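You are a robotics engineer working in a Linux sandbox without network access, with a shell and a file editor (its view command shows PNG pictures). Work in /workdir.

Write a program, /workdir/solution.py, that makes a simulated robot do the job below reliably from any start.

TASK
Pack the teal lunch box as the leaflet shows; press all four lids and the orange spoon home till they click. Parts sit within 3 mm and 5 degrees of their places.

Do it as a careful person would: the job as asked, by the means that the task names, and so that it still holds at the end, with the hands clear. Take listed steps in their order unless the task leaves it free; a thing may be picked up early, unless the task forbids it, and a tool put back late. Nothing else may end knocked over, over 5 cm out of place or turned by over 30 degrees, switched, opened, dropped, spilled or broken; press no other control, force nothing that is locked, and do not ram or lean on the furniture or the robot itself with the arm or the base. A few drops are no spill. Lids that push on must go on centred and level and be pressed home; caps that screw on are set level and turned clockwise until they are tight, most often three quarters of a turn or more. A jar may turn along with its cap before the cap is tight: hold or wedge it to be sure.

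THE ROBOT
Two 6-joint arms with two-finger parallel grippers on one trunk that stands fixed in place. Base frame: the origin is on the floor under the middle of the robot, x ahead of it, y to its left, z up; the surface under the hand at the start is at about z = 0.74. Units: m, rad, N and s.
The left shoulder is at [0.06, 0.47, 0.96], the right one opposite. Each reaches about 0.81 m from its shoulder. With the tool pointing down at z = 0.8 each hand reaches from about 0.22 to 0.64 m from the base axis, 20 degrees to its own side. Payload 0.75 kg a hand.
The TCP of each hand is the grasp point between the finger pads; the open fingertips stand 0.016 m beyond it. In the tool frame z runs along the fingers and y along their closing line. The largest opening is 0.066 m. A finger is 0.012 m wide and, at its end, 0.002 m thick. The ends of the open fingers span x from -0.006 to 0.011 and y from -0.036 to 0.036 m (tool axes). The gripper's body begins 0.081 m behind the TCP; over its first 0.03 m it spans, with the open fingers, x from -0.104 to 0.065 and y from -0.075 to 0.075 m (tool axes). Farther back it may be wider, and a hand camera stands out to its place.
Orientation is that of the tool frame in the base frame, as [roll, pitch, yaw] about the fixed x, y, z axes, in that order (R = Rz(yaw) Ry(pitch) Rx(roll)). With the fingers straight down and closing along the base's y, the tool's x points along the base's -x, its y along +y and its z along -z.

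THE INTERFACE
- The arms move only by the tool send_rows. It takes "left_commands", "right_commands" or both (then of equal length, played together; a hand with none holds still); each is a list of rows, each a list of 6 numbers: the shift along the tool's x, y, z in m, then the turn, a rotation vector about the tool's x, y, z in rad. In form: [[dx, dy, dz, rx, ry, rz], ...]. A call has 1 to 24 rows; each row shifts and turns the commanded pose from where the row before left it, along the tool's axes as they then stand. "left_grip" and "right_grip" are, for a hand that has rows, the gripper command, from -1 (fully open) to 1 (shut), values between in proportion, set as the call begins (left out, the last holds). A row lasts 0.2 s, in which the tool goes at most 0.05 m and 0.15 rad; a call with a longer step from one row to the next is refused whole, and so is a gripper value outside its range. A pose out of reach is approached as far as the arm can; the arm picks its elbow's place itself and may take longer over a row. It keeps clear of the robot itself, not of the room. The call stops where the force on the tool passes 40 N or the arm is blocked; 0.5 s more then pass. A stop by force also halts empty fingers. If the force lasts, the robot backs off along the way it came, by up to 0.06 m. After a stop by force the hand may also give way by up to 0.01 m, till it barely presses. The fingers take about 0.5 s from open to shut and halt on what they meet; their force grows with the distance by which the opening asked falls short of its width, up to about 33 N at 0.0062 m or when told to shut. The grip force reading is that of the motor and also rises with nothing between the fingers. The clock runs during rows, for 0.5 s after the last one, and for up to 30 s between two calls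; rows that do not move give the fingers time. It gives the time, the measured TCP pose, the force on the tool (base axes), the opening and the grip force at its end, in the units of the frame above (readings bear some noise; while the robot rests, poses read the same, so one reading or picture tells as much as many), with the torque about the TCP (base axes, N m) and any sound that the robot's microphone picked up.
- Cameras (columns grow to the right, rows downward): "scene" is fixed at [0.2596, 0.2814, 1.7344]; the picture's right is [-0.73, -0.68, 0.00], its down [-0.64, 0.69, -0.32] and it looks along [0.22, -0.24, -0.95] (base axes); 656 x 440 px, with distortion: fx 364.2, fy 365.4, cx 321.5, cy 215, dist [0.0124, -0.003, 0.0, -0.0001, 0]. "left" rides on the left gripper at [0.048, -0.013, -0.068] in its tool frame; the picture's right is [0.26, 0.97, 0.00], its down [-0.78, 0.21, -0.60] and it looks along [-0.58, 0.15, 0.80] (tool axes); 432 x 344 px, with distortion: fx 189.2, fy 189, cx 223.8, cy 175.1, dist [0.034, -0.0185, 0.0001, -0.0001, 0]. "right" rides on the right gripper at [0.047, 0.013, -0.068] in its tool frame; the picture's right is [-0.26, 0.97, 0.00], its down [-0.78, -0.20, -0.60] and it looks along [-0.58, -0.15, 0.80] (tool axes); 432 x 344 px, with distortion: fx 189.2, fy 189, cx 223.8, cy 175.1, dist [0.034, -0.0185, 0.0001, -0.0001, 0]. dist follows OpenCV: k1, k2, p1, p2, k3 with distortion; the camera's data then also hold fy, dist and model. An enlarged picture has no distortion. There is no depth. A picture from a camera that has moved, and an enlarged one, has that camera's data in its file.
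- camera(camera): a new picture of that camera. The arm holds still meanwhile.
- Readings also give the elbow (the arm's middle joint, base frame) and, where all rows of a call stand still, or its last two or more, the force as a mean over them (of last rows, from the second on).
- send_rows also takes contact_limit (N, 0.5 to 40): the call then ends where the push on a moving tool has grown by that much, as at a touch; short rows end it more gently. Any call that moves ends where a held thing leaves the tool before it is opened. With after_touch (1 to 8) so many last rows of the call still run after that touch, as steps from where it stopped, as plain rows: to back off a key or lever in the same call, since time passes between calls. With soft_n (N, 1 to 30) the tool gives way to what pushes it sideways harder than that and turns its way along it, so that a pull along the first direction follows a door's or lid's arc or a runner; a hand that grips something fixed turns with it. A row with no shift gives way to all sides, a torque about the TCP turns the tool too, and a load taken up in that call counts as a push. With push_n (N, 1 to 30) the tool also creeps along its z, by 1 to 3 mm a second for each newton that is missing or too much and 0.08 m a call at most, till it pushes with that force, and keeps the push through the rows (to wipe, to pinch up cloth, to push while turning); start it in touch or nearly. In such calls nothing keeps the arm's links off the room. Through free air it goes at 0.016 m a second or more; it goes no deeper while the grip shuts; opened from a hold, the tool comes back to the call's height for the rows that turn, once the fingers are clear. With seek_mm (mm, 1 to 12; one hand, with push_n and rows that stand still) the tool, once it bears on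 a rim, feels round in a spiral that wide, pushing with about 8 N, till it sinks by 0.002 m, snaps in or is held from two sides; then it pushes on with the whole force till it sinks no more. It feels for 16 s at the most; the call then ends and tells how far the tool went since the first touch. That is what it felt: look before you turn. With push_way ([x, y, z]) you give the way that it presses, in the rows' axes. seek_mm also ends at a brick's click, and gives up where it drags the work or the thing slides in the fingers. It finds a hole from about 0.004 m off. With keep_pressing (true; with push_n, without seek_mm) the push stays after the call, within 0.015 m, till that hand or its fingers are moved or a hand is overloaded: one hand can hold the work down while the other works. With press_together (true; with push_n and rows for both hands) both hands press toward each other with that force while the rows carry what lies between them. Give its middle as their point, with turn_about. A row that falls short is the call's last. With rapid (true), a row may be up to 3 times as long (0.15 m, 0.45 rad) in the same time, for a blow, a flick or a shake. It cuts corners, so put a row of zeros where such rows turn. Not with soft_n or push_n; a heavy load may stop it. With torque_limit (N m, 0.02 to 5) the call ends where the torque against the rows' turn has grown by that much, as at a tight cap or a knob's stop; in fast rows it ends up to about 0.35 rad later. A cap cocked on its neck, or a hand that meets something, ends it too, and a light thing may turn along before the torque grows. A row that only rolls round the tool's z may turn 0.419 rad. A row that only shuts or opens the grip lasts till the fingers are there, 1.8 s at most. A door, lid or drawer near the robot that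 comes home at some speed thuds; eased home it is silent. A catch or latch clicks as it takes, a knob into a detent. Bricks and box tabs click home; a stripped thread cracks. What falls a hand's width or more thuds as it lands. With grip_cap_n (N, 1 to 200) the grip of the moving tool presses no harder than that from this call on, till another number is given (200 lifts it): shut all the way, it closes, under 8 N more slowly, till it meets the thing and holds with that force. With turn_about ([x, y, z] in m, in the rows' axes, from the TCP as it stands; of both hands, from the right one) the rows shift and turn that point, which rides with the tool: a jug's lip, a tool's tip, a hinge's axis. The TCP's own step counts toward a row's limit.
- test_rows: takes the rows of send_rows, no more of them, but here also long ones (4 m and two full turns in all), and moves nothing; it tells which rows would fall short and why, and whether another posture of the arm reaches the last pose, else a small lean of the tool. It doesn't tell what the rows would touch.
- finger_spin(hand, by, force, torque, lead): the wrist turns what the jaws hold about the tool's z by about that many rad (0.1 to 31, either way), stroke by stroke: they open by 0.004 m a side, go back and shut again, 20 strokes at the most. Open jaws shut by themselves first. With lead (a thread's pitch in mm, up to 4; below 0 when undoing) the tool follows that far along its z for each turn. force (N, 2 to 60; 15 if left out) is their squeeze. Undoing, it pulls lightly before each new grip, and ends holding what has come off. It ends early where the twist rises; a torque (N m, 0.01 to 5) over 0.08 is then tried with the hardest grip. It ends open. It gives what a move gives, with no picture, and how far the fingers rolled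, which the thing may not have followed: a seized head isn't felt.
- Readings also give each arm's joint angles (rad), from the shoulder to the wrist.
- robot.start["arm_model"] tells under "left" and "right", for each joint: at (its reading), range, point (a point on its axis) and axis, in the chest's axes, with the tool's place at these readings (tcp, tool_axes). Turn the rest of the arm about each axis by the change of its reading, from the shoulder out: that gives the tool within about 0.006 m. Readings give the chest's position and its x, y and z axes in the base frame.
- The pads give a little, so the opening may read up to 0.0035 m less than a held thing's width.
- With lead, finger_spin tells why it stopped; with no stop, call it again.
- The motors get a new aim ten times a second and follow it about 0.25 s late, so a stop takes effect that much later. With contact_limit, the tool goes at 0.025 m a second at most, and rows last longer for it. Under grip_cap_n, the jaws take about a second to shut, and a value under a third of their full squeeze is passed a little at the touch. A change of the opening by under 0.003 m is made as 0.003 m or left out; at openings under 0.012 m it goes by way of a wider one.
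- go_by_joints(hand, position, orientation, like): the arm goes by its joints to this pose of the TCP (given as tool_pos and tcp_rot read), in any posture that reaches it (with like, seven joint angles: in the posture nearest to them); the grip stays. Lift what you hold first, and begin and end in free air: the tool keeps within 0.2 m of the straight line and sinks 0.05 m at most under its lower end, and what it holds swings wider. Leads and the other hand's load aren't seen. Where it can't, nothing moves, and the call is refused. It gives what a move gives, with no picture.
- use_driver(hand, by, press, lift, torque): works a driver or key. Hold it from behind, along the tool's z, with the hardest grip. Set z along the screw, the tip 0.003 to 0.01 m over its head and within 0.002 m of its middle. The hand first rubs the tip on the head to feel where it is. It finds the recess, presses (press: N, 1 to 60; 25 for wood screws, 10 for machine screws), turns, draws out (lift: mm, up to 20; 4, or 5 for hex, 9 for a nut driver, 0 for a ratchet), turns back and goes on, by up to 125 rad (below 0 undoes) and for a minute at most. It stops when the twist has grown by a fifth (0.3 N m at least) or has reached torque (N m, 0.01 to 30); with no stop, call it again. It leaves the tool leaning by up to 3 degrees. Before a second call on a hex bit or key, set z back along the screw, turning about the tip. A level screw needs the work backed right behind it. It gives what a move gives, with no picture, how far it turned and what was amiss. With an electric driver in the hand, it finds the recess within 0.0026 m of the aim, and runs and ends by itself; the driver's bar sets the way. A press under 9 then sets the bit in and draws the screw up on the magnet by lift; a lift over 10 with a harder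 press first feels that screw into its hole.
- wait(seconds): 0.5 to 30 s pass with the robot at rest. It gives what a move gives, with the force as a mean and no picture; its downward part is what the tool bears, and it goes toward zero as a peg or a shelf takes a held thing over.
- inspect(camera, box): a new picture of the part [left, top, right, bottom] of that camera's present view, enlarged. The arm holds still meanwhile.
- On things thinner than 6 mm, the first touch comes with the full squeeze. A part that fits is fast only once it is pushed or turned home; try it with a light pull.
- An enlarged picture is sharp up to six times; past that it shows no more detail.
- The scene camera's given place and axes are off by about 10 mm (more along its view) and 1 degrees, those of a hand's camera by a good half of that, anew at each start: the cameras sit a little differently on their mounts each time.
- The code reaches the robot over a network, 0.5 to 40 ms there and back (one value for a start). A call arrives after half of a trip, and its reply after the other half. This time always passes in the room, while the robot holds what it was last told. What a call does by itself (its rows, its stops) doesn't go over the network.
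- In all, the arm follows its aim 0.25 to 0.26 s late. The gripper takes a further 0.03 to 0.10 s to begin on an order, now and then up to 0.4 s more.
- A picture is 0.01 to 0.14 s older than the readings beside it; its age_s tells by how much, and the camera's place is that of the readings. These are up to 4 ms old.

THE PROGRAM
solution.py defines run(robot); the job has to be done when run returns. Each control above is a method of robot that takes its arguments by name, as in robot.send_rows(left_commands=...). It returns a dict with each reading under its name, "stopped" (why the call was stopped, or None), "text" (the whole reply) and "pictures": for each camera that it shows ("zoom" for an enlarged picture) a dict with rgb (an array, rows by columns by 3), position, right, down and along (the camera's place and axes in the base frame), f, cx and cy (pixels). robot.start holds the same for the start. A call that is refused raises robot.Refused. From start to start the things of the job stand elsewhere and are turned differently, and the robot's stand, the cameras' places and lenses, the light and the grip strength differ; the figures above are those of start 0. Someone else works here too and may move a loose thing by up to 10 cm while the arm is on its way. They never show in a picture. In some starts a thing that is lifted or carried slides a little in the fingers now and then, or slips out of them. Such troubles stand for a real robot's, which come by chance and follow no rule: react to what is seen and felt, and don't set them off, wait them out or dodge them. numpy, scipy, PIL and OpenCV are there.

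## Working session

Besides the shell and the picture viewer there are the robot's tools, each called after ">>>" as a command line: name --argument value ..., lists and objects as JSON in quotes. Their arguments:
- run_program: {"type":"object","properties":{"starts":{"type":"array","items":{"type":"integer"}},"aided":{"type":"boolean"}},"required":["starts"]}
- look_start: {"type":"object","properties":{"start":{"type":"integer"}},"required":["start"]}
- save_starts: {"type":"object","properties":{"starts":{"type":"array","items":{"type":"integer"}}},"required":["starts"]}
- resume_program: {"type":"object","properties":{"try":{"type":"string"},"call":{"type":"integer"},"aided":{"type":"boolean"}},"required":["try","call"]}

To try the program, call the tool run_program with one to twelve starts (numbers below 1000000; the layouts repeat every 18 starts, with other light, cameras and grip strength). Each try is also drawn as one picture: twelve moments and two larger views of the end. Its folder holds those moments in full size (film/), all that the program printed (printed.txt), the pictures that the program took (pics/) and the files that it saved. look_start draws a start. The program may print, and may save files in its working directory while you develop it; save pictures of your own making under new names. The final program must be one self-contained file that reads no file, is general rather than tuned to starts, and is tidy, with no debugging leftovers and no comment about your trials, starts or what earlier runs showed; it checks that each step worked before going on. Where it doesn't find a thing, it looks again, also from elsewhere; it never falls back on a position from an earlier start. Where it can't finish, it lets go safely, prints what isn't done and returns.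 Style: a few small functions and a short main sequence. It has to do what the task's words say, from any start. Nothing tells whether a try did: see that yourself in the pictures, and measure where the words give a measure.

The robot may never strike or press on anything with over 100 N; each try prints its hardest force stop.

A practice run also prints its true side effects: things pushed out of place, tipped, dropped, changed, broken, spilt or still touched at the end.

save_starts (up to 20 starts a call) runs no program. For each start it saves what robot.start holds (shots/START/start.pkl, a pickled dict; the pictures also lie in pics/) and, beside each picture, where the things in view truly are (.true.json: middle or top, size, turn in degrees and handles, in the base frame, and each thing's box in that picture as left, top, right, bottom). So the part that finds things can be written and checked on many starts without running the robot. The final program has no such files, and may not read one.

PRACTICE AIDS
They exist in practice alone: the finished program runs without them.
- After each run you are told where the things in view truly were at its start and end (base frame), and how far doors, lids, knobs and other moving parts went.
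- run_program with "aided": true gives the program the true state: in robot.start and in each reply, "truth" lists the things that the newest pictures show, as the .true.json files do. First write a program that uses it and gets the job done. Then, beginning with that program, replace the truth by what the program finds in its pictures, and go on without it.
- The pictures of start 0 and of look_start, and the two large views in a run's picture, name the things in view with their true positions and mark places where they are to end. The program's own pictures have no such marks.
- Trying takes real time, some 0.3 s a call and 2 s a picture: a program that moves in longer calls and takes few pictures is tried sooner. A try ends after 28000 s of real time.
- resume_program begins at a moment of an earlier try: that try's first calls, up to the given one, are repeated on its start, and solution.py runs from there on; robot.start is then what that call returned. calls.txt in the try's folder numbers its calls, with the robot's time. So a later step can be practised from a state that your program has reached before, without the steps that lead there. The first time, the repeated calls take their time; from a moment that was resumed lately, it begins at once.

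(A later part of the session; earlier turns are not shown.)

```bash
cd /workdir; cat src/70_work.py
```

```text
# ---------------------------------------------------------------- moving and looking

VIEWS = ((0.55, 65, 0), (0.42, 72, 25), (0.42, 55, -25), (0.45, 85, 0))  # distance, elevation and bearing


def above(bench, hand, tool, margin, gap):
    """That tool pose over the given one in which hand and load stay gap above all that is within margin of them."""
    depth = Relief(bench.standing(), tool[:3, 3], margin).depth(tool, hand.hull())
    return raised(tool, max(depth + gap, 0))


def travel(bench, hand, goal):
    """Goes to goal over the top of all things."""
    tops = [apply(thing.pose, thing.points)[:, 2].max() for thing in bench.standing() if thing.radius < 0.3]
    ceiling, hull = max(tops + [TABLE + 0.06]) + 0.032, hand.hull()
    start, end = (raised(tool, max(ceiling - apply(tool, hull)[:, 2].min(), 0)) for tool in (hand.tool.pose, goal))
    hand.go(start, end, goal, speed=FAST)


def snap(eyes, *things):
    """Pictures by these eyes; one that is far from the things takes a close-up of them."""
    points = np.vstack([apply(thing.pose, thing.points) for thing in things])
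    return {eye: eye.picture(points if norm(points.mean(0) - eye.tool.pose[:3, 3]) > 0.2 else None) for eye in eyes}


def watch(bench, hand):
    """Takes an empty hand aside, to where its camera has the box in view."""
    goal = hand.view(bench.box.pose[:3, 3] + (0, 0, 0.12), 0.39, 29)
    if not hand.load and norm(offset(hand.tool.pose, goal)[:3]) > 0.04:
        travel(bench, hand, goal)
        if bench.box.found:
            bench.adjust(snap([hand], bench.box), bench.box)


def viewpoints(bench, middle):
    """Gives one eye after another that has middle in view: the overhead one, then the nearer empty hand from several sides."""
    for hand in bench.hands:
        watch(bench, hand)
    yield bench.overhead
    hand = min(bench.hands, key=lambda hand: norm(hand.shoulder - middle) + (hand.load is not None))
    hand.grip(WIDE_OPEN)
    for view in VIEWS:
        travel(bench, hand, hand.view(middle, *view))
        yield hand


def seek(bench, things, middle, reach, holders=()):
    """Looks for things around middle from one viewpoint after another. Holders gives likely places, by a thing's name."""
    for eye in viewpoints(bench, middle):
        pictures = {eye: eye.picture(middle + grid((1, 1, 0), 1) * (reach + min(thing.radius for thing in things) / 2))}
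        bench.adjust(pictures)
        for thing in [thing for thing in things if not thing.found]:
            likely = [place for place in dict(holders).get(thing.name, ()) if len(bench.vacant(thing, place[None, :3, 3]))]
            if not bench.choose(thing, pictures, [bench.nudged(thing, pictures[eye], place) for place in likely], STANDING, 0.4):
                bench.choose(thing, pictures, bench.candidates(thing, pictures[eye], middle, reach))
            if thing.found and thing.radius > 0.1:
                bench.adjust(pictures, loose={thing: STANDING if likely else ROUGH})
        if all(thing.found for thing in things):
            return True
    return False


def find_again(bench, thing):
    """Looks for a thing that is not where the map has it: nearby first, then farther around."""
    thing.attach(None)
    thing.found, middle, yaw = False, thing.pose[:3, 3] * (1, 1, 0) + (0, 0, TABLE), yaw_of(thing.pose)
    if not any(seek(bench, [thing], middle, reach) for reach in (0.13, 0.3)):
        raise Trouble(f"the {thing.name} is not to be found")
    if (thing.ends > 1 or thing in bench.trays) and np.cos(yaw_of(thing.pose) - yaw) < 0:
        thing.local = thing.local @ at(yaw=180)
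    if thing not in [bench.box] + bench.trays:
        inside = (np.abs(inv(bench.box.pose) @ thing.pose)[:2, 3] < (0.11, 0.075)).all()
        thing.attach(bench.box if inside else min(bench.trays, key=lambda tray: norm((tray.pose - thing.pose)[:3, 3])))


def take_stock(bench):
    """Looks from above whether all things are where the map has them, and finds those that aren't."""
    for hand in bench.hands:
        watch(bench, hand)
    for base in [bench.box] + bench.trays:
        pictures = snap([bench.overhead], base)
        matches = bench.adjust(pictures, base) if base.found else {}
        if total(matches, bench.family(base)).share < 0.35:
            find_again(bench, base)
            pictures = snap([bench.overhead], base)
            matches = bench.adjust(pictures, base)
        for thing in bench.family(base)[1:]:
            if thing in matches and matches[thing].count > 25 and matches[thing].share < 0.25 and base in bench.trays:
                place = bench.nudged(thing, pictures[bench.overhead], thing.local)
                thing.found = bench.choose(thing, pictures, [place], STANDING, 0.4) > 0
    for thing in bench.kit:
        if not thing.found:
            find_again(bench, thing)


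def require(bench, matches, thing, least):
    """Counts a thing as lost unless it and what it carries have shown in the pictures."""
    if max(matches[thing].share, total(matches, bench.family(thing)).share) < least:
        thing.found = False
        raise Trouble(f"the {thing.name} is not where it was")


# ---------------------------------------------------------------- handling things

FIRM = 36  # N, the hardest push for a part that clicks


def take(bench, hand, thing, grip, grips, squeeze=200):
    """Grips a thing, after two looks from close by."""
    watch(bench, bench.other(hand))
    hand.grip(WIDE_OPEN)
    travel(bench, hand, above(bench, hand, thing.pose @ grip, 25 * MM, 25 * MM))
    for first in (True, False):
        pictures = snap([hand], thing)
        require(bench, bench.adjust(pictures, thing), thing, 0.4)
        if thing.ends > 1 and bench.choose(thing, pictures, [thing.local, thing.local @ at(yaw=180)], PACKED, lead=10) > 1:
            raise Trouble(f"the {thing.name} lies the other way round")
        gate = above(bench, hand, thing.pose @ grip, 7 * MM, 6 * MM)
        if first or hand.miss(gate, TIP) > 1.5 * MM:
            hand.approach(raised(gate, 12 * MM), gate, thing.pose @ grip, TIP, 1.5 * MM)
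    hand.grip(grips.loose if bench.box in thing.chain()[1:] else grips.wide)
    if not hand.lower(TIP, thing.pose @ grip):
        raise Trouble(f"the fingers met something on their way down to the {thing.name}")
    hand.creep(thing.pose @ grip, TIP, 2 * MM)
    hand.grip(0, squeeze)
    if not hand.holds(grips.width):
        raise Trouble(f"the fingers did not close on the {thing.name} as they should")


def let_go(bench, hand, grips):
    """Opens the fingers a little, and draws them up along their pads till they are clear."""
    hand.relax()
    hand.grip(grips.loose)
    hand.load, across = None, hand.tool.pose[:3, 1]
    hand.shift(pose(14 * MM * ((0, 0, 1) - across[2] * across)) @ hand.tool.pose, TIP)
    hand.go(above(bench, hand, hand.tool.pose, 10 * MM, 20 * MM))


def stand_box(bench, jobs):
    """Slides the box by its wall to where both hands reach their places in it, unless it stands there."""
    box, slide = bench.box, choose_stand(bench, jobs)
    if slide:
        hand, grip, grips, stand = slide
        try:
            take(bench, hand, box, grip, grips)
            box.attach(hand.tool)
            hand.go(stand @ inv(box.local))
        finally:
            box.local, box.parent = flat(*box.pose[:2, 3], TABLE, yaw_of(box.pose)), None
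            let_go(bench, hand, grips)
        find_again(bench, box)


def fetch(bench, job):
    """Takes a thing and lifts it clear."""
    hand, thing = job.hand, job.thing
    grip, hold = choose_grip(bench, job)
    take(bench, hand, thing, grip, job.grips, job.squeeze)
    if bench.box not in thing.chain():
        job.origin = thing.parent, thing.local
    miss = apply(inv(hand.tool.pose) @ thing.pose @ grip, TIP) - TIP
    square, tray = thing.pose @ hold @ pose(-miss * (1, 0, 1)), thing.parent
    thing.local, thing.parent, hand.load = pose(miss * (1, 0, 1)) @ inv(hold), hand.tool, thing
    if abs(grip[2, 1] - hold[2, 1]) > 0.05 and tray in bench.trays:
        hand.go(square, speed=SLOW)  # what is taken askew jams in its holder; at full stretch the tray comes along a little
        tray.local = pose((apply(hand.tool.pose, TIP) - apply(square, TIP)) * (1, 1, 0)) @ tray.local
    hand.go(raised(hand.tool.pose, 25 * MM), speed=SLOW)


def check_load(bench, job):
    """Sees how the held thing lies in the fingers and to its host. A host that it covers is taken as it was last seen."""
    hand, thing, base = job.hand, job.thing, job.host.chain()[-1]
    if not hand.holds(job.grips.width):
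        raise Trouble(f"the {thing.name} has slipped out")
    pictures = snap([*bench.hands] + [bench.overhead] * job.covers, base, thing)
    fixed = [base, bench.other(hand), bench.overhead] * job.covers
    matches = bench.adjust(pictures, base, fixed=fixed)
    if matches[thing].share < 0.7 and bench.has_slid(hand, pictures):
        matches = bench.adjust(pictures, base, fixed=fixed)
    if not job.covers or job.misfit()[1] > 18 * MM:
        require(bench, matches, base, 0.25)


def aim(bench, job, tool, step, onward, play):
    """Brings the held thing to a step from its seat, and looks whether it is there."""
    hand = job.hand
    for _ in range(3):
        spot = apply(job.thing.local, job.thing.middle)
        hand.approach(above(bench, hand, raised(tool(step), 12 * MM), 4 * MM, 8 * MM), tool(step), tool(onward), spot, play)
        check_load(bench, job)
        if hand.miss(tool(step), spot) < 1.4 * play:
            break


def insert(bench, job):
    """Brings the held thing to its first gate, and lowers it through the others. Tells whether it has got to its seat."""
    hand, thing, (gate, *gates) = job.hand, job.thing, job.gates
    way_round, rise = choose_seat(bench, job)

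    def tool(step):
        return job.place @ step @ way_round @ inv(thing.local)

    clear, end = raised(gate, (above(bench, hand, tool(gate), 6 * MM, 6 * MM) - tool(gate))[2, 3]), pose((0, 0, rise))
    onward = gate if gates else raised(end, 4 * MM)
    aim(bench, job, tool, clear, clear if job.soft else onward, 2.5 * MM)
    aim(bench, job, tool, gate, onward, job.play)
    spot, end = apply(thing.local, thing.middle), raised(end, 2 * MM if job.soft else -1.5 * MM)
    free = hand.lower(spot, *map(tool, gates), tool(end))
    check_load(bench, job)
    for _ in range(2):
        if job.soft and free and hand.miss(tool(end), spot) > 1.5 * MM:
            hand.creep(tool(end), spot, 1.2 * MM)
            check_load(bench, job)
    aside, height, tilt = job.misfit()
    return aside < job.slack and height < rise + job.stroke + 4.5 * MM and (tilt < 1.1 * DEG or not job.covers)


def deliver(bench, job):
    """Puts the held thing on its seat, and lets go."""
    hand, thing, clicks = job.hand, job.thing, job.hand.clicks
    watch(bench, bench.other(hand))
    if job.covers:
        require(bench, bench.adjust(snap([bench.other(hand), bench.overhead], job.host), job.host), job.host, 0.4)
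    hover = job.place @ job.gates[0] @ choose_seat(bench, job)[0] @ inv(thing.local)
    travel(bench, hand, above(bench, hand, hover, 25 * MM, 32 * MM))
    check_load(bench, job)
    if not insert(bench, job):
        raise Trouble(f"the {thing.name} did not go down on to its seat")
    if job.push:
        hand.press(job.push, apply(thing.local, thing.middle))
    job.clicked = hand.clicks > clicks
    if job.push == FIRM and not job.clicked:
        raise Trouble(f"the {thing.name} did not click")
    thing.attach(job.host)
    thing.local[2, 3] = job.seat[2, 3] + job.stroke * (not job.clicked)
    let_go(bench, hand, job.grips)


def check_seat(bench, job):
    """Looks where a thing has come to lie."""
    thing, base = job.thing, job.host.chain()[-1]
    job.hand.grip(WIDE_OPEN)
    matches = bench.adjust(snap(bench.hands, base), base, {thing: RELEASED})
    if job.clicked:
        thing.local = job.seat @ at(yaw=yaw_of(inv(job.seat) @ thing.local) / DEG * (thing.period < np.pi))
        return
    require(bench, matches, thing, 0.3)
    if not job.seated():
        raise Trouble(f"the {thing.name} does not sit right")
    if not job.stroke:
        thing.local = flat(*apply(thing.local, thing.middle)[:2], job.seat[2, 3], yaw_of(thing.local))


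def tamp(bench, job):
    """Presses a thing home with the shut fingertips."""
    hand, thing, clicks = job.hand, job.thing, job.hand.clicks
    top = apply(thing.pose, (*apply(job.grips.tools[0, 0], TIP)[:2], thing.points[:, 2].max()))
    goal = pose(top - apply(hand.tool.pose, TIP)) @ hand.tool.pose
    hand.grip(0)
    hand.approach(raised(goal, 22 * MM), raised(goal, 10 * MM), goal, TIP, 1.5 * MM)
    hand.lower(TIP, goal)
    hand.press(FIRM, TIP)
    job.clicked = hand.clicks > clicks
    hand.go(above(bench, hand, hand.tool.pose, 10 * MM, 20 * MM))


def put_back(bench, job):
    """Sets the held thing down where it came from."""
    host, seat = job.origin
    deliver(bench, replace(job, host=host, seat=seat, gates=(at(z=22),), slack=4.5 * MM, stroke=0, push=0, covers=False))


def recover(bench, job):
    """After a mishap: frees the hand from what it touches, and finds what has been lost."""
    hand, thing = job.hand, job.thing
    if hand.load and not hand.holds(job.grips.width):
        thing.attach(None)
        hand.load, thing.found = None, False
    if hand.load:
        hand.go(above(bench, hand, raised(hand.tool.pose, 10 * MM), 6 * MM, 10 * MM))
    else:
        hand.grip(max(hand.width + 3 * MM, job.grips.loose))
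        hand.go(above(bench, hand, raised(hand.tool.pose, 30 * MM), 10 * MM, 20 * MM))
    lost = not all(other.found for other in bench.kit)
    if hand.load and (lost or job.covers):
        host, seat = job.origin
        travel(bench, hand, raised(pose((host.pose @ seat - thing.pose)[:3, 3]) @ hand.tool.pose, 0.07))
    if lost:
        take_stock(bench)


def pack(bench, job, rest):
    """Gets one part on to its seat, in as many attempts as it takes. The rest are the jobs still to come."""
    bad_hold = False
    for attempt in range(9):
        try:
            if attempt:
                recover(bench, job)
            if job.hand.load and (bad_hold or attempt % 4 == 0):
                put_back(bench, job)
            if not job.hand.load:
                stand_box(bench, [job] + rest)
                fetch(bench, job)
            deliver(bench, job)
            check_seat(bench, job)
            for _ in range(2):
                if not job.done():
                    tamp(bench, job)
                    check_seat(bench, job)
            if job.done():
                return
        except Trouble as trouble:
            bad_hold = isinstance(trouble, BadHold)
            print(f"{job.thing.name}: {trouble}")
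    if not (job.soft and job.thing.parent is job.host and job.misfit()[0] < 8 * MM):
        raise Trouble(f"the {job.thing.name} could not be packed")


def review(bench, packed, rest):
    """Looks over all that is in the box, and packs again what has left its seat."""
    for hand in bench.hands:
        watch(bench, hand)
    bench.adjust(snap([bench.overhead, *bench.hands], bench.box), bench.box, {job.thing: STANDING for job in packed if job.soft})
    for job in packed:
        if job.soft and job.misfit()[0] > 2.8 * MM:
            pack(bench, job, rest)
```

```bash
cd /workdir; cat dev/rec.py dev/t6.py dev/w.py lg mk show; ls dev runs | head -150
```

```text
import pickle, time, os, traceback
np.set_printoptions(precision=2, suppress=True, linewidth=220)
LOG = open('log.txt', 'w'); U = spread(1, 1, 1, 1, 1, 1); TAP = None; T0 = time.time()
import builtins
def say(*a): builtins.print(f'[{len(TAP.log)} {TAP.time:.0f} {time.time() - T0:.0f}]', *a, file=LOG, flush=True)
class Tap:
    """records every call"""
    def __init__(s, robot):
        s.r = robot; s.start = robot.start; s.Refused = robot.Refused; s.log = [('start', {}, dict(robot.start), None)]; s.tag = None; s.truth = {}; s.time = 0; s.limit = 1700; s.seen = {}; s.see(robot.start)
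    def see(s, r):
        if r.get('truth'): s.truth = r['truth']; s.seen.update({x['name']: [x] for x in s.truth})
    def __getattr__(s, name):
        def f(**kw):
            if s.time > s.limit: raise TimeoutError
            r = getattr(s.r, name)(**kw); s.log.append((name, kw, r, s.tag)); s.see(r); s.time = r.get('time', s.time)
            odd = {k: v for k, v in r.items() if v is not None and not k.startswith(('left', 'right', 'chest')) and 'times;' not in k and 'allow a turn' not in k and 'so far' not in k and k not in ('text', 'truth', 'pictures', 'time')}
            if odd or any(w in r.get('text', '') for w in ('click', 'thud', 'sound', 'heard')): say('   !!', odd, [l for l in r['text'].split('\n') if any(w in l for w in ('click', 'thud', 'sound', 'heard'))])
            return r
        return f
    def save(s): pickle.dump(s.log, open('log.pkl', 'wb'))
def overlay(P, bodies, scene, k=2, reach=2, gamma=0.75):
    im = (255 * (np.clip(P.rgb, 0, 255) / 255) ** gamma).astype(np.uint8)
    im = cv2.resize(im, None, fx=k, fy=k, interpolation=cv2.INTER_CUBIC)
    for l in trace(P, bodies, scene, fine=True):
        e, c = find_edges(P, l, reach); j = (np.abs(e) + 99 * (c == 0)).argmin(1); m, c = e[np.arange(len(j)), j], c[np.arange(len(j)), j]; px = P.project(apply(l.body.pose, l.points))[0]
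        for u, mm, cc in zip(px, m, c):
            col = (0, 255, 0) if cc > 0 and abs(mm) < 0.6 else (255, 255, 0) if cc > 0 and abs(mm) < 1.3 else (255, 0, 0) if cc > 0 else (255, 0, 255)
            cv2.circle(im, tuple(np.round(((u + .5) * k - .5) * 8).astype(int)), 9, col, -1, cv2.LINE_AA, 3)
    return im
def short(n): return ''.join(w[:3] for w in n.split())
def state(b):
    fr = b.kit + [f for h in (*b.hands, b.overhead) for f in (h.tool, h.camera)]
    return dict(frames=[(f.local.copy(), fr.index(f.parent) if f.parent else None, f.found) for f in fr], names=[t.name for t in b.kit], over=b.overhead.doubt,
                hands=[dict(bias=h.bias.copy(), memories=h.memories[-1:], doubt=h.doubt, q=h.q.copy(), width=h.width, load=b.kit.index(h.load) if h.load else None, arm=h.forearm.local, lead=h.lead.copy(), command=h.command.copy(), mount_known=h.mount_known) for h in b.hands])
STATES = []
def versus(b, thing, host):
    """map and truth: thing in the host's frame"""
    def true(t):
        c = [x for x in TAP.truth if x['name'] == t.name] or getattr(TAP, 'seen', {}).get(t.name) if t is host else [x for x in TAP.truth if x['name'] == t.name]
        if not c: return None
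        x = min(c, key=lambda x: norm(t.pose[:2, 3] - x['centre'][:2])); return flat(*x['centre'], x['yaw'] * DEG)
    a, h = true(thing), true(host)
    if a is None or h is None: return ''
    m = inv(h) @ a
    c = lambda t: pose((t.points.min(0) + t.points.max(0)) / 2); e = inv(host.pose @ c(host)) @ thing.pose @ c(thing)
    return f'true {m[:3, 3] / MM} yaw {yaw_of(m) / DEG:.0f} tilt {[x.get("tilt") for x in TAP.truth if x["name"] == thing.name]} map-true {(e - m)[:3, 3] / MM}'
def spy():
    g = globals(); adjust = Bench.adjust
    def adjust2(b, pictures, focus=None, loose=(), fixed=()):
        before = {h: h.tool.local for h in pictures}; n = len(TAP.log); STATES.append((n, TAP.tag, [h.side for h in pictures], focus and b.kit.index(focus), {b.kit.index(k): v for k, v in dict(loose).items()}, state(b)))
        M = adjust(b, pictures, focus, loose, fixed)
        say('  look', *[f'{h.side[0]} {offset(before[h], h.tool.local) / U}' for h in pictures], ' '.join(f'{short(t.name)}:{m.share:.2f}/{m.count}' for t, m in M.items() if m.count > 9))
        for h, P in pictures.items():
            cv2.imwrite(f'v{n:04d}{h.side[0]}.jpg', overlay(P, b.things() + h.fingers, b.scene())[..., ::-1])
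            if h.load: say('    in hand', h.load.local[:3, 3] / MM, Rotation.from_matrix(h.load.local[:3, :3]).as_euler('xyz') / DEG, ' in box', offset(np.eye(4), inv(b.box.pose) @ h.load.pose) / U, versus(b, h.load, b.box))
        return M
    Bench.adjust = adjust2
    swoop = Arm.swoop
    def swoop2(h, top, goal, spot, wrist):
        n = len(TAP.log); swoop(h, top, goal, spot, wrist); say('  swoop', len(TAP.log) - n, offset(goal @ pose(spot), h.read @ pose(spot)) / U, 'dq', (h.q[3:] - wrist) * 1000)
    tv = g['travel']
    def tv2(b, h, goal):
        r = h.reading(goal); tv(b, h, goal); say('  swoop travel', h.side[0], offset(r, h.read) / U)
    g['travel'] = tv2
    Arm.swoop = swoop2
    lower = Hand.lower
    def lower2(h, spot, *goals):
        ok = lower(h, spot, *goals); say('  lower', ok, offset(goals[-1] @ pose(spot), h.tool.pose @ pose(spot)) / U); return ok
    Hand.lower = lower2
    press = Arm.press
    def press2(h, *a, **k):
        r = h.read; n = len(TAP.log); ok = press(h, *a, **k); say('  press', offset(r, h.read) / U, ' '.join('%.1f:%.0f%s' % ((x[2][h.side + '_tool_pos'][2] - r[2, 3]) / MM, x[2][h.side + '_force'][2], '*' * bool(x[2].get('heard'))) for x in TAP.log[n:])); return ok
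    Arm.press = press2
    creep = Hand.creep
    def creep2(h, goal, spot, play):
        n = len(TAP.log); creep(h, goal, spot, play)
        if len(TAP.log) > n: say('  creep', len(TAP.log) - n, (apply(h.tool.pose, spot) - apply(goal, spot)) / MM)
    Hand.creep = creep2
    slid = Bench.has_slid
    def slid2(b, h, P):
        l = h.load.local; r = slid(b, h, P)
        if r: say('SLID', offset(l, h.load.local) / U)
        return r
    Bench.has_slid = slid2
    g['print'] = lambda *a: say('TROUBLE', *a)
    cs = g['check_seat']
    def cs2(b, job):
        try: cs(b, job)
        finally: say('END', job.thing.name, np.array(job.misfit()) / U[[0, 0, 3]], 'clicked' * job.clicked, versus(b, job.thing, b.box))
    g['check_seat'] = cs2
    grip = Hand.grip
    def grip2(h, w, *a):
        grip(h, w, *a); say(f'  grip {h.side[0]} {w / MM:.1f} -> {h.width / MM:.1f}', TAP.log[-1][2][h.side + '_grip_force'])
    Hand.grip = grip2
    def traced(name, show):
        f = g[name]
        def f2(*a, **k):
            say(name, *[x.thing.name if isinstance(x, Job) else getattr(x, 'name', getattr(x, 'side', '')) for x in a[1:]]); t = time.process_time()
            r = f(*a, **k)
            if show: say(' ', name, '->', show(r, *a), f'cpu {time.process_time() - t:.1f}')
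            return r
        g[name] = f2
    def eul(m): return f'{apply(m, TIP) / MM} {Rotation.from_matrix(m[:3, :3] @ about_y(np.pi)).as_euler("yxz") / DEG}'
    for name, show in dict(seek=lambda r, *a: r, find_again=None, tamp=None, put_back=None, fetch=None, deliver=None, take_stock=None, choose_grip=lambda r, *a: (eul(r[0]), eul(r[1])[-16:]), choose_seat=lambda r, *a: (round(yaw_of(r[0]) / DEG), round(r[1] / MM, 1)),
                           choose_stand=lambda r, b, *a: (b.box.pose[:2, 3] / MM, round(yaw_of(b.box.pose) / DEG), r and (r[0].side, eul(r[1]), r[3][:2, 3] / MM, round(yaw_of(r[3]) / DEG)))).items():
        if name in g: traced(name, show)
real_run = globals().get('run')
def main(R):
    g = globals(); pk = g['pack']; rv = g['review']
    def pk2(b, job, rest): R.tag = job.thing.name; return pk(b, job, rest)
    def rv2(b, packed, rest):
        R.tag = 'review'; rv(b, packed, rest); say('REVIEW', *[f'{short(j.thing.name)} {j.misfit()[0] / MM:.1f} {versus(b, j.thing, b.box)};' for j in packed if j.soft])
    g['pack'], g['review'] = pk2, rv2
    real_run(R)
def run(robot):
    global TAP
    TAP = Tap(robot); spy()
    try: main(TAP)
    except Exception: say(traceback.format_exc())
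    finally: TAP.save(); pickle.dump(STATES, open('states.pkl', 'wb')); say('cpu', time.process_time())
from w import *
for s in map(int, sys.argv[1:] or range(18)):
    b,jobs=true_bench(s)
    for j in jobs: j.thing.attach(b.trays[j.hand is b.right])
    if norm(jobs[1].thing.pose[:3,3]-b.right.shoulder)>norm(jobs[2].thing.pose[:3,3]-b.right.shoulder): jobs[1].thing.local,jobs[2].thing.local=jobs[2].thing.local,jobs[1].thing.local
    out=[f'{s}:']
    for k,j in enumerate(jobs):
        try: loc=j.thing.local; choose_grip(b,j); j.thing.local=loc; need=False
        except Trouble: need=True
        r=choose_stand(b,jobs[k:]) if k in (0,3,13) or need else None
        if r: b.box.local=r[2]; out.append(f'BOX {(b.box.pose[:2,3]/MM).round()} {yaw_of(b.box.pose)/DEG:.0f}')
        try:
            g,h=choose_grip(b,j); par,loc=j.thing.parent,j.thing.local
            j.thing.parent,j.thing.local=j.hand.tool,inv(h); w,rise=choose_seat(b,j)
            e=Rotation.from_matrix(g[:3,:3]@about_y(np.pi)).as_euler("yxz")/DEG; t=j.place@w@h
            d=norm((t[:3,3]-j.hand.length*t[:3,2]-j.hand.shoulder)[:2])/MM
            if k not in (4,6,7,8): out.append(f'{short(j.thing.name)[:4]} l{-e[0]:.0f} r{e[1]:.0f} ^{rise/MM:.0f} d{d:.0f}'.replace('-0 ','0 ').replace(' r0','').replace(' ^0',''))
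        except Trouble as t: out.append(f'{short(j.thing.name)} FAIL')
        j.thing.parent,j.thing.local=j.host,j.seat
    print(*out,sep=' | ')
# offline helpers on top of the real sources
import sys, glob, pickle, time, json, os
sys.path.insert(0, '/workdir/dev')
from sheet import load, pic, mosaic, sheet
for f in sorted(glob.glob('/workdir/src/*.py')): exec(compile(open(f).read(), f, 'exec'))
exec(open('/workdir/dev/rec.py').read().replace("open('log.txt', 'w')", "sys.stdout").replace('def run(', 'def run_('))
def given(p): return pose(p['position'], Rotation.from_matrix(np.array([p['right'], p['down'], p['along']]).T).as_matrix())
draw = overlay
def ms(M): return ' '.join(f'{short(b.name)}:{m.share:.2f}/{m.count}' for b, m in M.items() if m.count)
def eul(m): return f'{apply(m, TIP) / MM} {Rotation.from_matrix(m[:3, :3] @ about_y(np.pi)).as_euler("yxz") / DEG}'
def true_bench(s):
    """a bench with the map filled from the truth of a saved start"""
    class F: start = pickle.load(open(f'/workdir/shots/{s}/start.pkl', 'rb'))
    tr = json.load(open(glob.glob(f'/workdir/shots/{s}/pics/*scene.true.json')[0])); tr = tr if isinstance(tr, list) else tr.get('things', tr)
    b = Bench(F); jobs = list_jobs(b); tr = list(tr)
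    for t in b.kit[:]:
        x = next(x for x in tr if x['name'] == t.name); tr.remove(x)
        t.local = flat(*x['centre'][:2], TABLE + .004 * (t is not b.box), x['yaw'] * DEG); t.found = True
    tray = b.add('tray', tray_shape(268, 'dark'), 180); tray.local = jobs[0].thing.local @ at(0, -83, -4)
    board = b.add('board', tray_shape(228, 'wood'), 180)
    pots = np.mean([j.thing.pose[:3, 3] for j in jobs[3:6]], 0); P = sorted((j.thing.pose[:2, 3] for j in jobs[3:6]), key=lambda p: p[1]); y = np.arctan2(*(P[2] - P[0])[::-1]) + np.pi
    board.local = flat(*pots[:2], TABLE, y) @ at(0, -133)
    for t, w, i in ((tray, 268, -1), (board, 228, 1)):
        t.found = True; u = b.add('surroundings', surroundings_shape(w, i)); u.parent, u.found = t, True
    b.trays = [board, tray]
    return b, jobs
class Replay:
    """the looks of a run, with the map as it stood before each"""
    def __init__(s, run):
        s.L = pickle.load(open(f'/workdir/runs/{run}/log.pkl', 'rb')); s.S = pickle.load(open(f'/workdir/runs/{run}/states.pkl', 'rb'))
    def at(s, n, which=0):
        global TAP
        e = [x for x in s.S if x[0] == n][which]; st = e[-1]
        class F: start = s.L[0][2]
        b = Bench(F); jobs = list_jobs(b)
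        for nm in st['names'][len(b.kit):]:
            if nm == 'surroundings': b.add(nm, surroundings_shape(*((228, 1) if b.kit[-1].name == 'board' else (268, -1))))
            else: b.add(nm, tray_shape(*((228, 'wood') if nm == 'board' else (268, 'dark'))), 180)
        fr = b.kit + [f for h in (*b.hands, b.overhead) for f in (h.tool, h.camera)]; b.overhead.doubt = st.get('over', 1); b.trays = [t for t in b.kit if t.name in ('board', 'tray')]
        for h, d in zip(b.hands, st['hands']):
            h.__dict__.update(d); h.load = b.kit[d['load']] if d['load'] is not None else None; h.read = h.forward(h.q); h.forearm.local = d.get('arm', h.forearm.local)
            for f, w in zip(h.fingers, (1, -1)): f.local = pose((0, w * h.width / 2, 0))
        for f, (l, p, fo) in zip(fr, st['frames']): f.local, f.parent, f.found = l, fr[p] if p is not None else None, fo
        P = {}
        for side in e[2]:
            h = getattr(b, side.replace('scene', 'overhead')); r = [x[2] for x in s.L[:n] if x[0] == 'inspect' and x[1]['camera'] == side][-1]; P[h] = Picture(r['pictures']['zoom'], h.camera)
        class T: truth = ([x[2]['truth'] for x in s.L[:n] if x[2].get('truth')] or [[]])[-1]; log = []; time = 0
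        TAP = T
        focus = b.kit[e[3]] if len(e) > 5 and e[3] is not None else None
        return b, jobs, P, focus, {b.kit[k]: v for k, v in e[-2].items()}
def views(b, P, k=2): return [overlay(p, b.things() + h.fingers, b.scene(), k) for h, p in P.items()]
def save(ims, cols=2):
    w = min(864, 1728 // cols); ims = [cv2.resize(i, (w, w * 688 // 864), interpolation=cv2.INTER_AREA) for i in ims]
    while len(ims) % cols: ims.append(ims[0] * 0)
    cv2.imwrite('/workdir/pics/a.png', np.vstack([np.hstack(ims[i:i + cols]) for i in range(0, len(ims), cols)])[..., ::-1])
#!/usr/bin/env python3
# lg RUN [from to] [-v]: compact log
import sys,re
a=[x for x in sys.argv[1:] if x[0]!='-']; v='-v' in sys.argv; q='-q' in sys.argv
lo,hi=(int(a[1]),int(a[2])) if len(a)>2 else (16,10**9)
cur=''; out=[]; n=0
def rnd(t): return re.sub(r'\s+',' ',re.sub(r'-?\d+\.\d*',lambda m:('%.1f'%float(m.group())).replace('-0.0','0').replace('.0','') if ':' not in t[max(0,m.start()-1):m.start()] else m.group()[1:],t)).replace('[ ','[').replace(' ]',']')
for l in open(f'/workdir/runs/{a[0]}/log.txt'):
    m=re.match(r'\[(\d+) (\d+) \d+\] (.*)',l)
    if not m:
        if lo<=n<=hi: print(l.rstrip()[:200])
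        continue
    n,t=int(m.group(1)),m.group(3).strip()
    w=t.split()
    if 'stops so far' in t and 'stopped' not in t and 'heard' not in t: continue
    if w[0] in('fetch','deliver','tamp'): cur=''.join(x[:3] for x in w[1:])
    if not lo<=n<=hi or (w[0] in('choose_grip','choose_seat','choose_stand','seek') and '->' not in t): continue
    if q and w[0] in('look','in','swoop','grip','choose_seat','deliver','seek'): continue
    if w[0]=='swoop':
        if not v: continue
    if w[0]=='grip' and not v and w[2]!='0.0': continue
    if w[0]=='look': t=' '.join(x for x in w if ':' not in x or x.startswith(('teal',cur or 'teal')))
    if w[0]=='in' and not v: t=t[t.index('in box'):]; t='   '+re.sub(r'true \[.*?\] yaw \S+ ','',t)
    print(n,rnd(t)[:260])
#!/bin/bash
# mk dev/x.py : solution.py = sources + recorder + experiment
cd /workdir; cat src/*.py dev/rec.py "$@" > solution.py; python3 -m py_compile solution.py
#!/bin/bash
# show RUN cols names... : overlays side by side into pics/a.png
cd /workdir; rm -f pics/a.png; python3 - "$@" <<'PY'
import sys,cv2,numpy as np,glob
run,cols,names=sys.argv[1],int(sys.argv[2]),sys.argv[3:]
ims=[]
for n in names:
    r=run
    if ':' in n: r,n=n.split(':')
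    f=f'runs/{r}/v{int(n[:-1]):04d}{n[-1]}.jpg'; im=cv2.resize(cv2.imread(f),(864,688))
    w=min(864,1728//cols); im=cv2.resize(im,(w,w*688//864),interpolation=cv2.INTER_AREA); cv2.putText(im,r+' '+n,(4,16),0,.5,(255,255,255),1); ims.append(im)
while len(ims)%cols: ims.append(ims[0]*0)
cv2.imwrite('pics/a.png',np.vstack([np.hstack(ims[i:i+cols]) for i in range(0,len(ims),cols)]))
PY
dev:
a1.py
a2.py
best.pkl
cams5.pkl
cams5b.pkl
cams5c.pkl
cams8.pkl
e1.py
e10.py
e11.py
e12.py
e13.py
e2.py
e3.py
e4.py
e5.py
e6.py
e7.py
e8.py
e9.py
ed.py
explib.py
fingersets.pkl
g1.py
g10.py
g2.py
g3.py
g4.py
g5.py
g6.py
g7.py
g8.py
g9.py
geo.py
k.py
leaf.py
none.py
old_arm.py
old_basics.py
old_colour.py
old_vision.py
ortho.py
rec.py
rows6.pkl
sheet.py
smoke.py
t1.py
t2.py
t3.py
t5.py
t6.py
v.py
w.py

runs:
002_start0
003_start4
004_start0
005_start12
006_start12
007_start0
007_start12
008_start12
009_start12
010_start12
011_start10
011_start13
011_start15
011_start17
011_start2
011_start3
011_start4
011_start5
011_start7
011_start8
012_start0
012_start15
012_start3
012_start7
013_start0
013_start12
013_start15
013_start2
013_start3
013_start4
013_start5
013_start7
015_start10
015_start12
015_start15
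015_start2
015_start3
015_start4
015_start5
015_start7
016_start12
017_start0
017_start1
017_start10
017_start11
017_start14
017_start17
017_start4
017_start6
017_start7
018_start10
018_start12
018_start15
018_start2
018_start3
018_start4
018_start5
018_start7
```

```bash
cd /workdir; sed -i 's/b.box.local=r\[2\]/b.box.local=r[3]/; s/if k in (0,3,13) or need else None/if True else None/' dev/t6.py; time python3 dev/t6.py 4 11 3; ./mk dev/none.py
```

```text
4: | BOX [357. 124.] -94 | lond l24 d535 | BOX [381. 132.] -76 | shod l43 ^4 d573 | shod l43 ^4 d546 | greg l24 d406 | yelq l12 d521 | foib l0 r-24 d443 | foib l0 r20 ^9 d385 | blui l0 ^3 d472 | man l12 ^3 d496 | lunb l35 d588 | oras l35 d560
11: | BOX [391.  15.] -3 | lond l24 d552 | shod l12 d529 | shod l12 d549 | greg l12 d452 | yelq l12 d544 | foib l0 r-24 d506 | foib l24 r24 ^12 d572 | blui l24 ^6 d539 | man l24 ^9 d557 | lunb l24 d548 | oras l0 d544
3: | BOX [400. 104.] -87 | lond l35 d532 | shod l43 r-5 ^5 d577 | shod l35 r-16 ^3 d555 | greg l12 d459 | yelq l12 d544 | foib l0 r-24 d486 | foib l0 r20 ^9 d408 | blui l0 ^6 d499 | man l12 ^4 d523 | lunb l35 d559 | oras l35 d539
real	0m56.141s
user	0m53.390s
sys	0m2.611s
```

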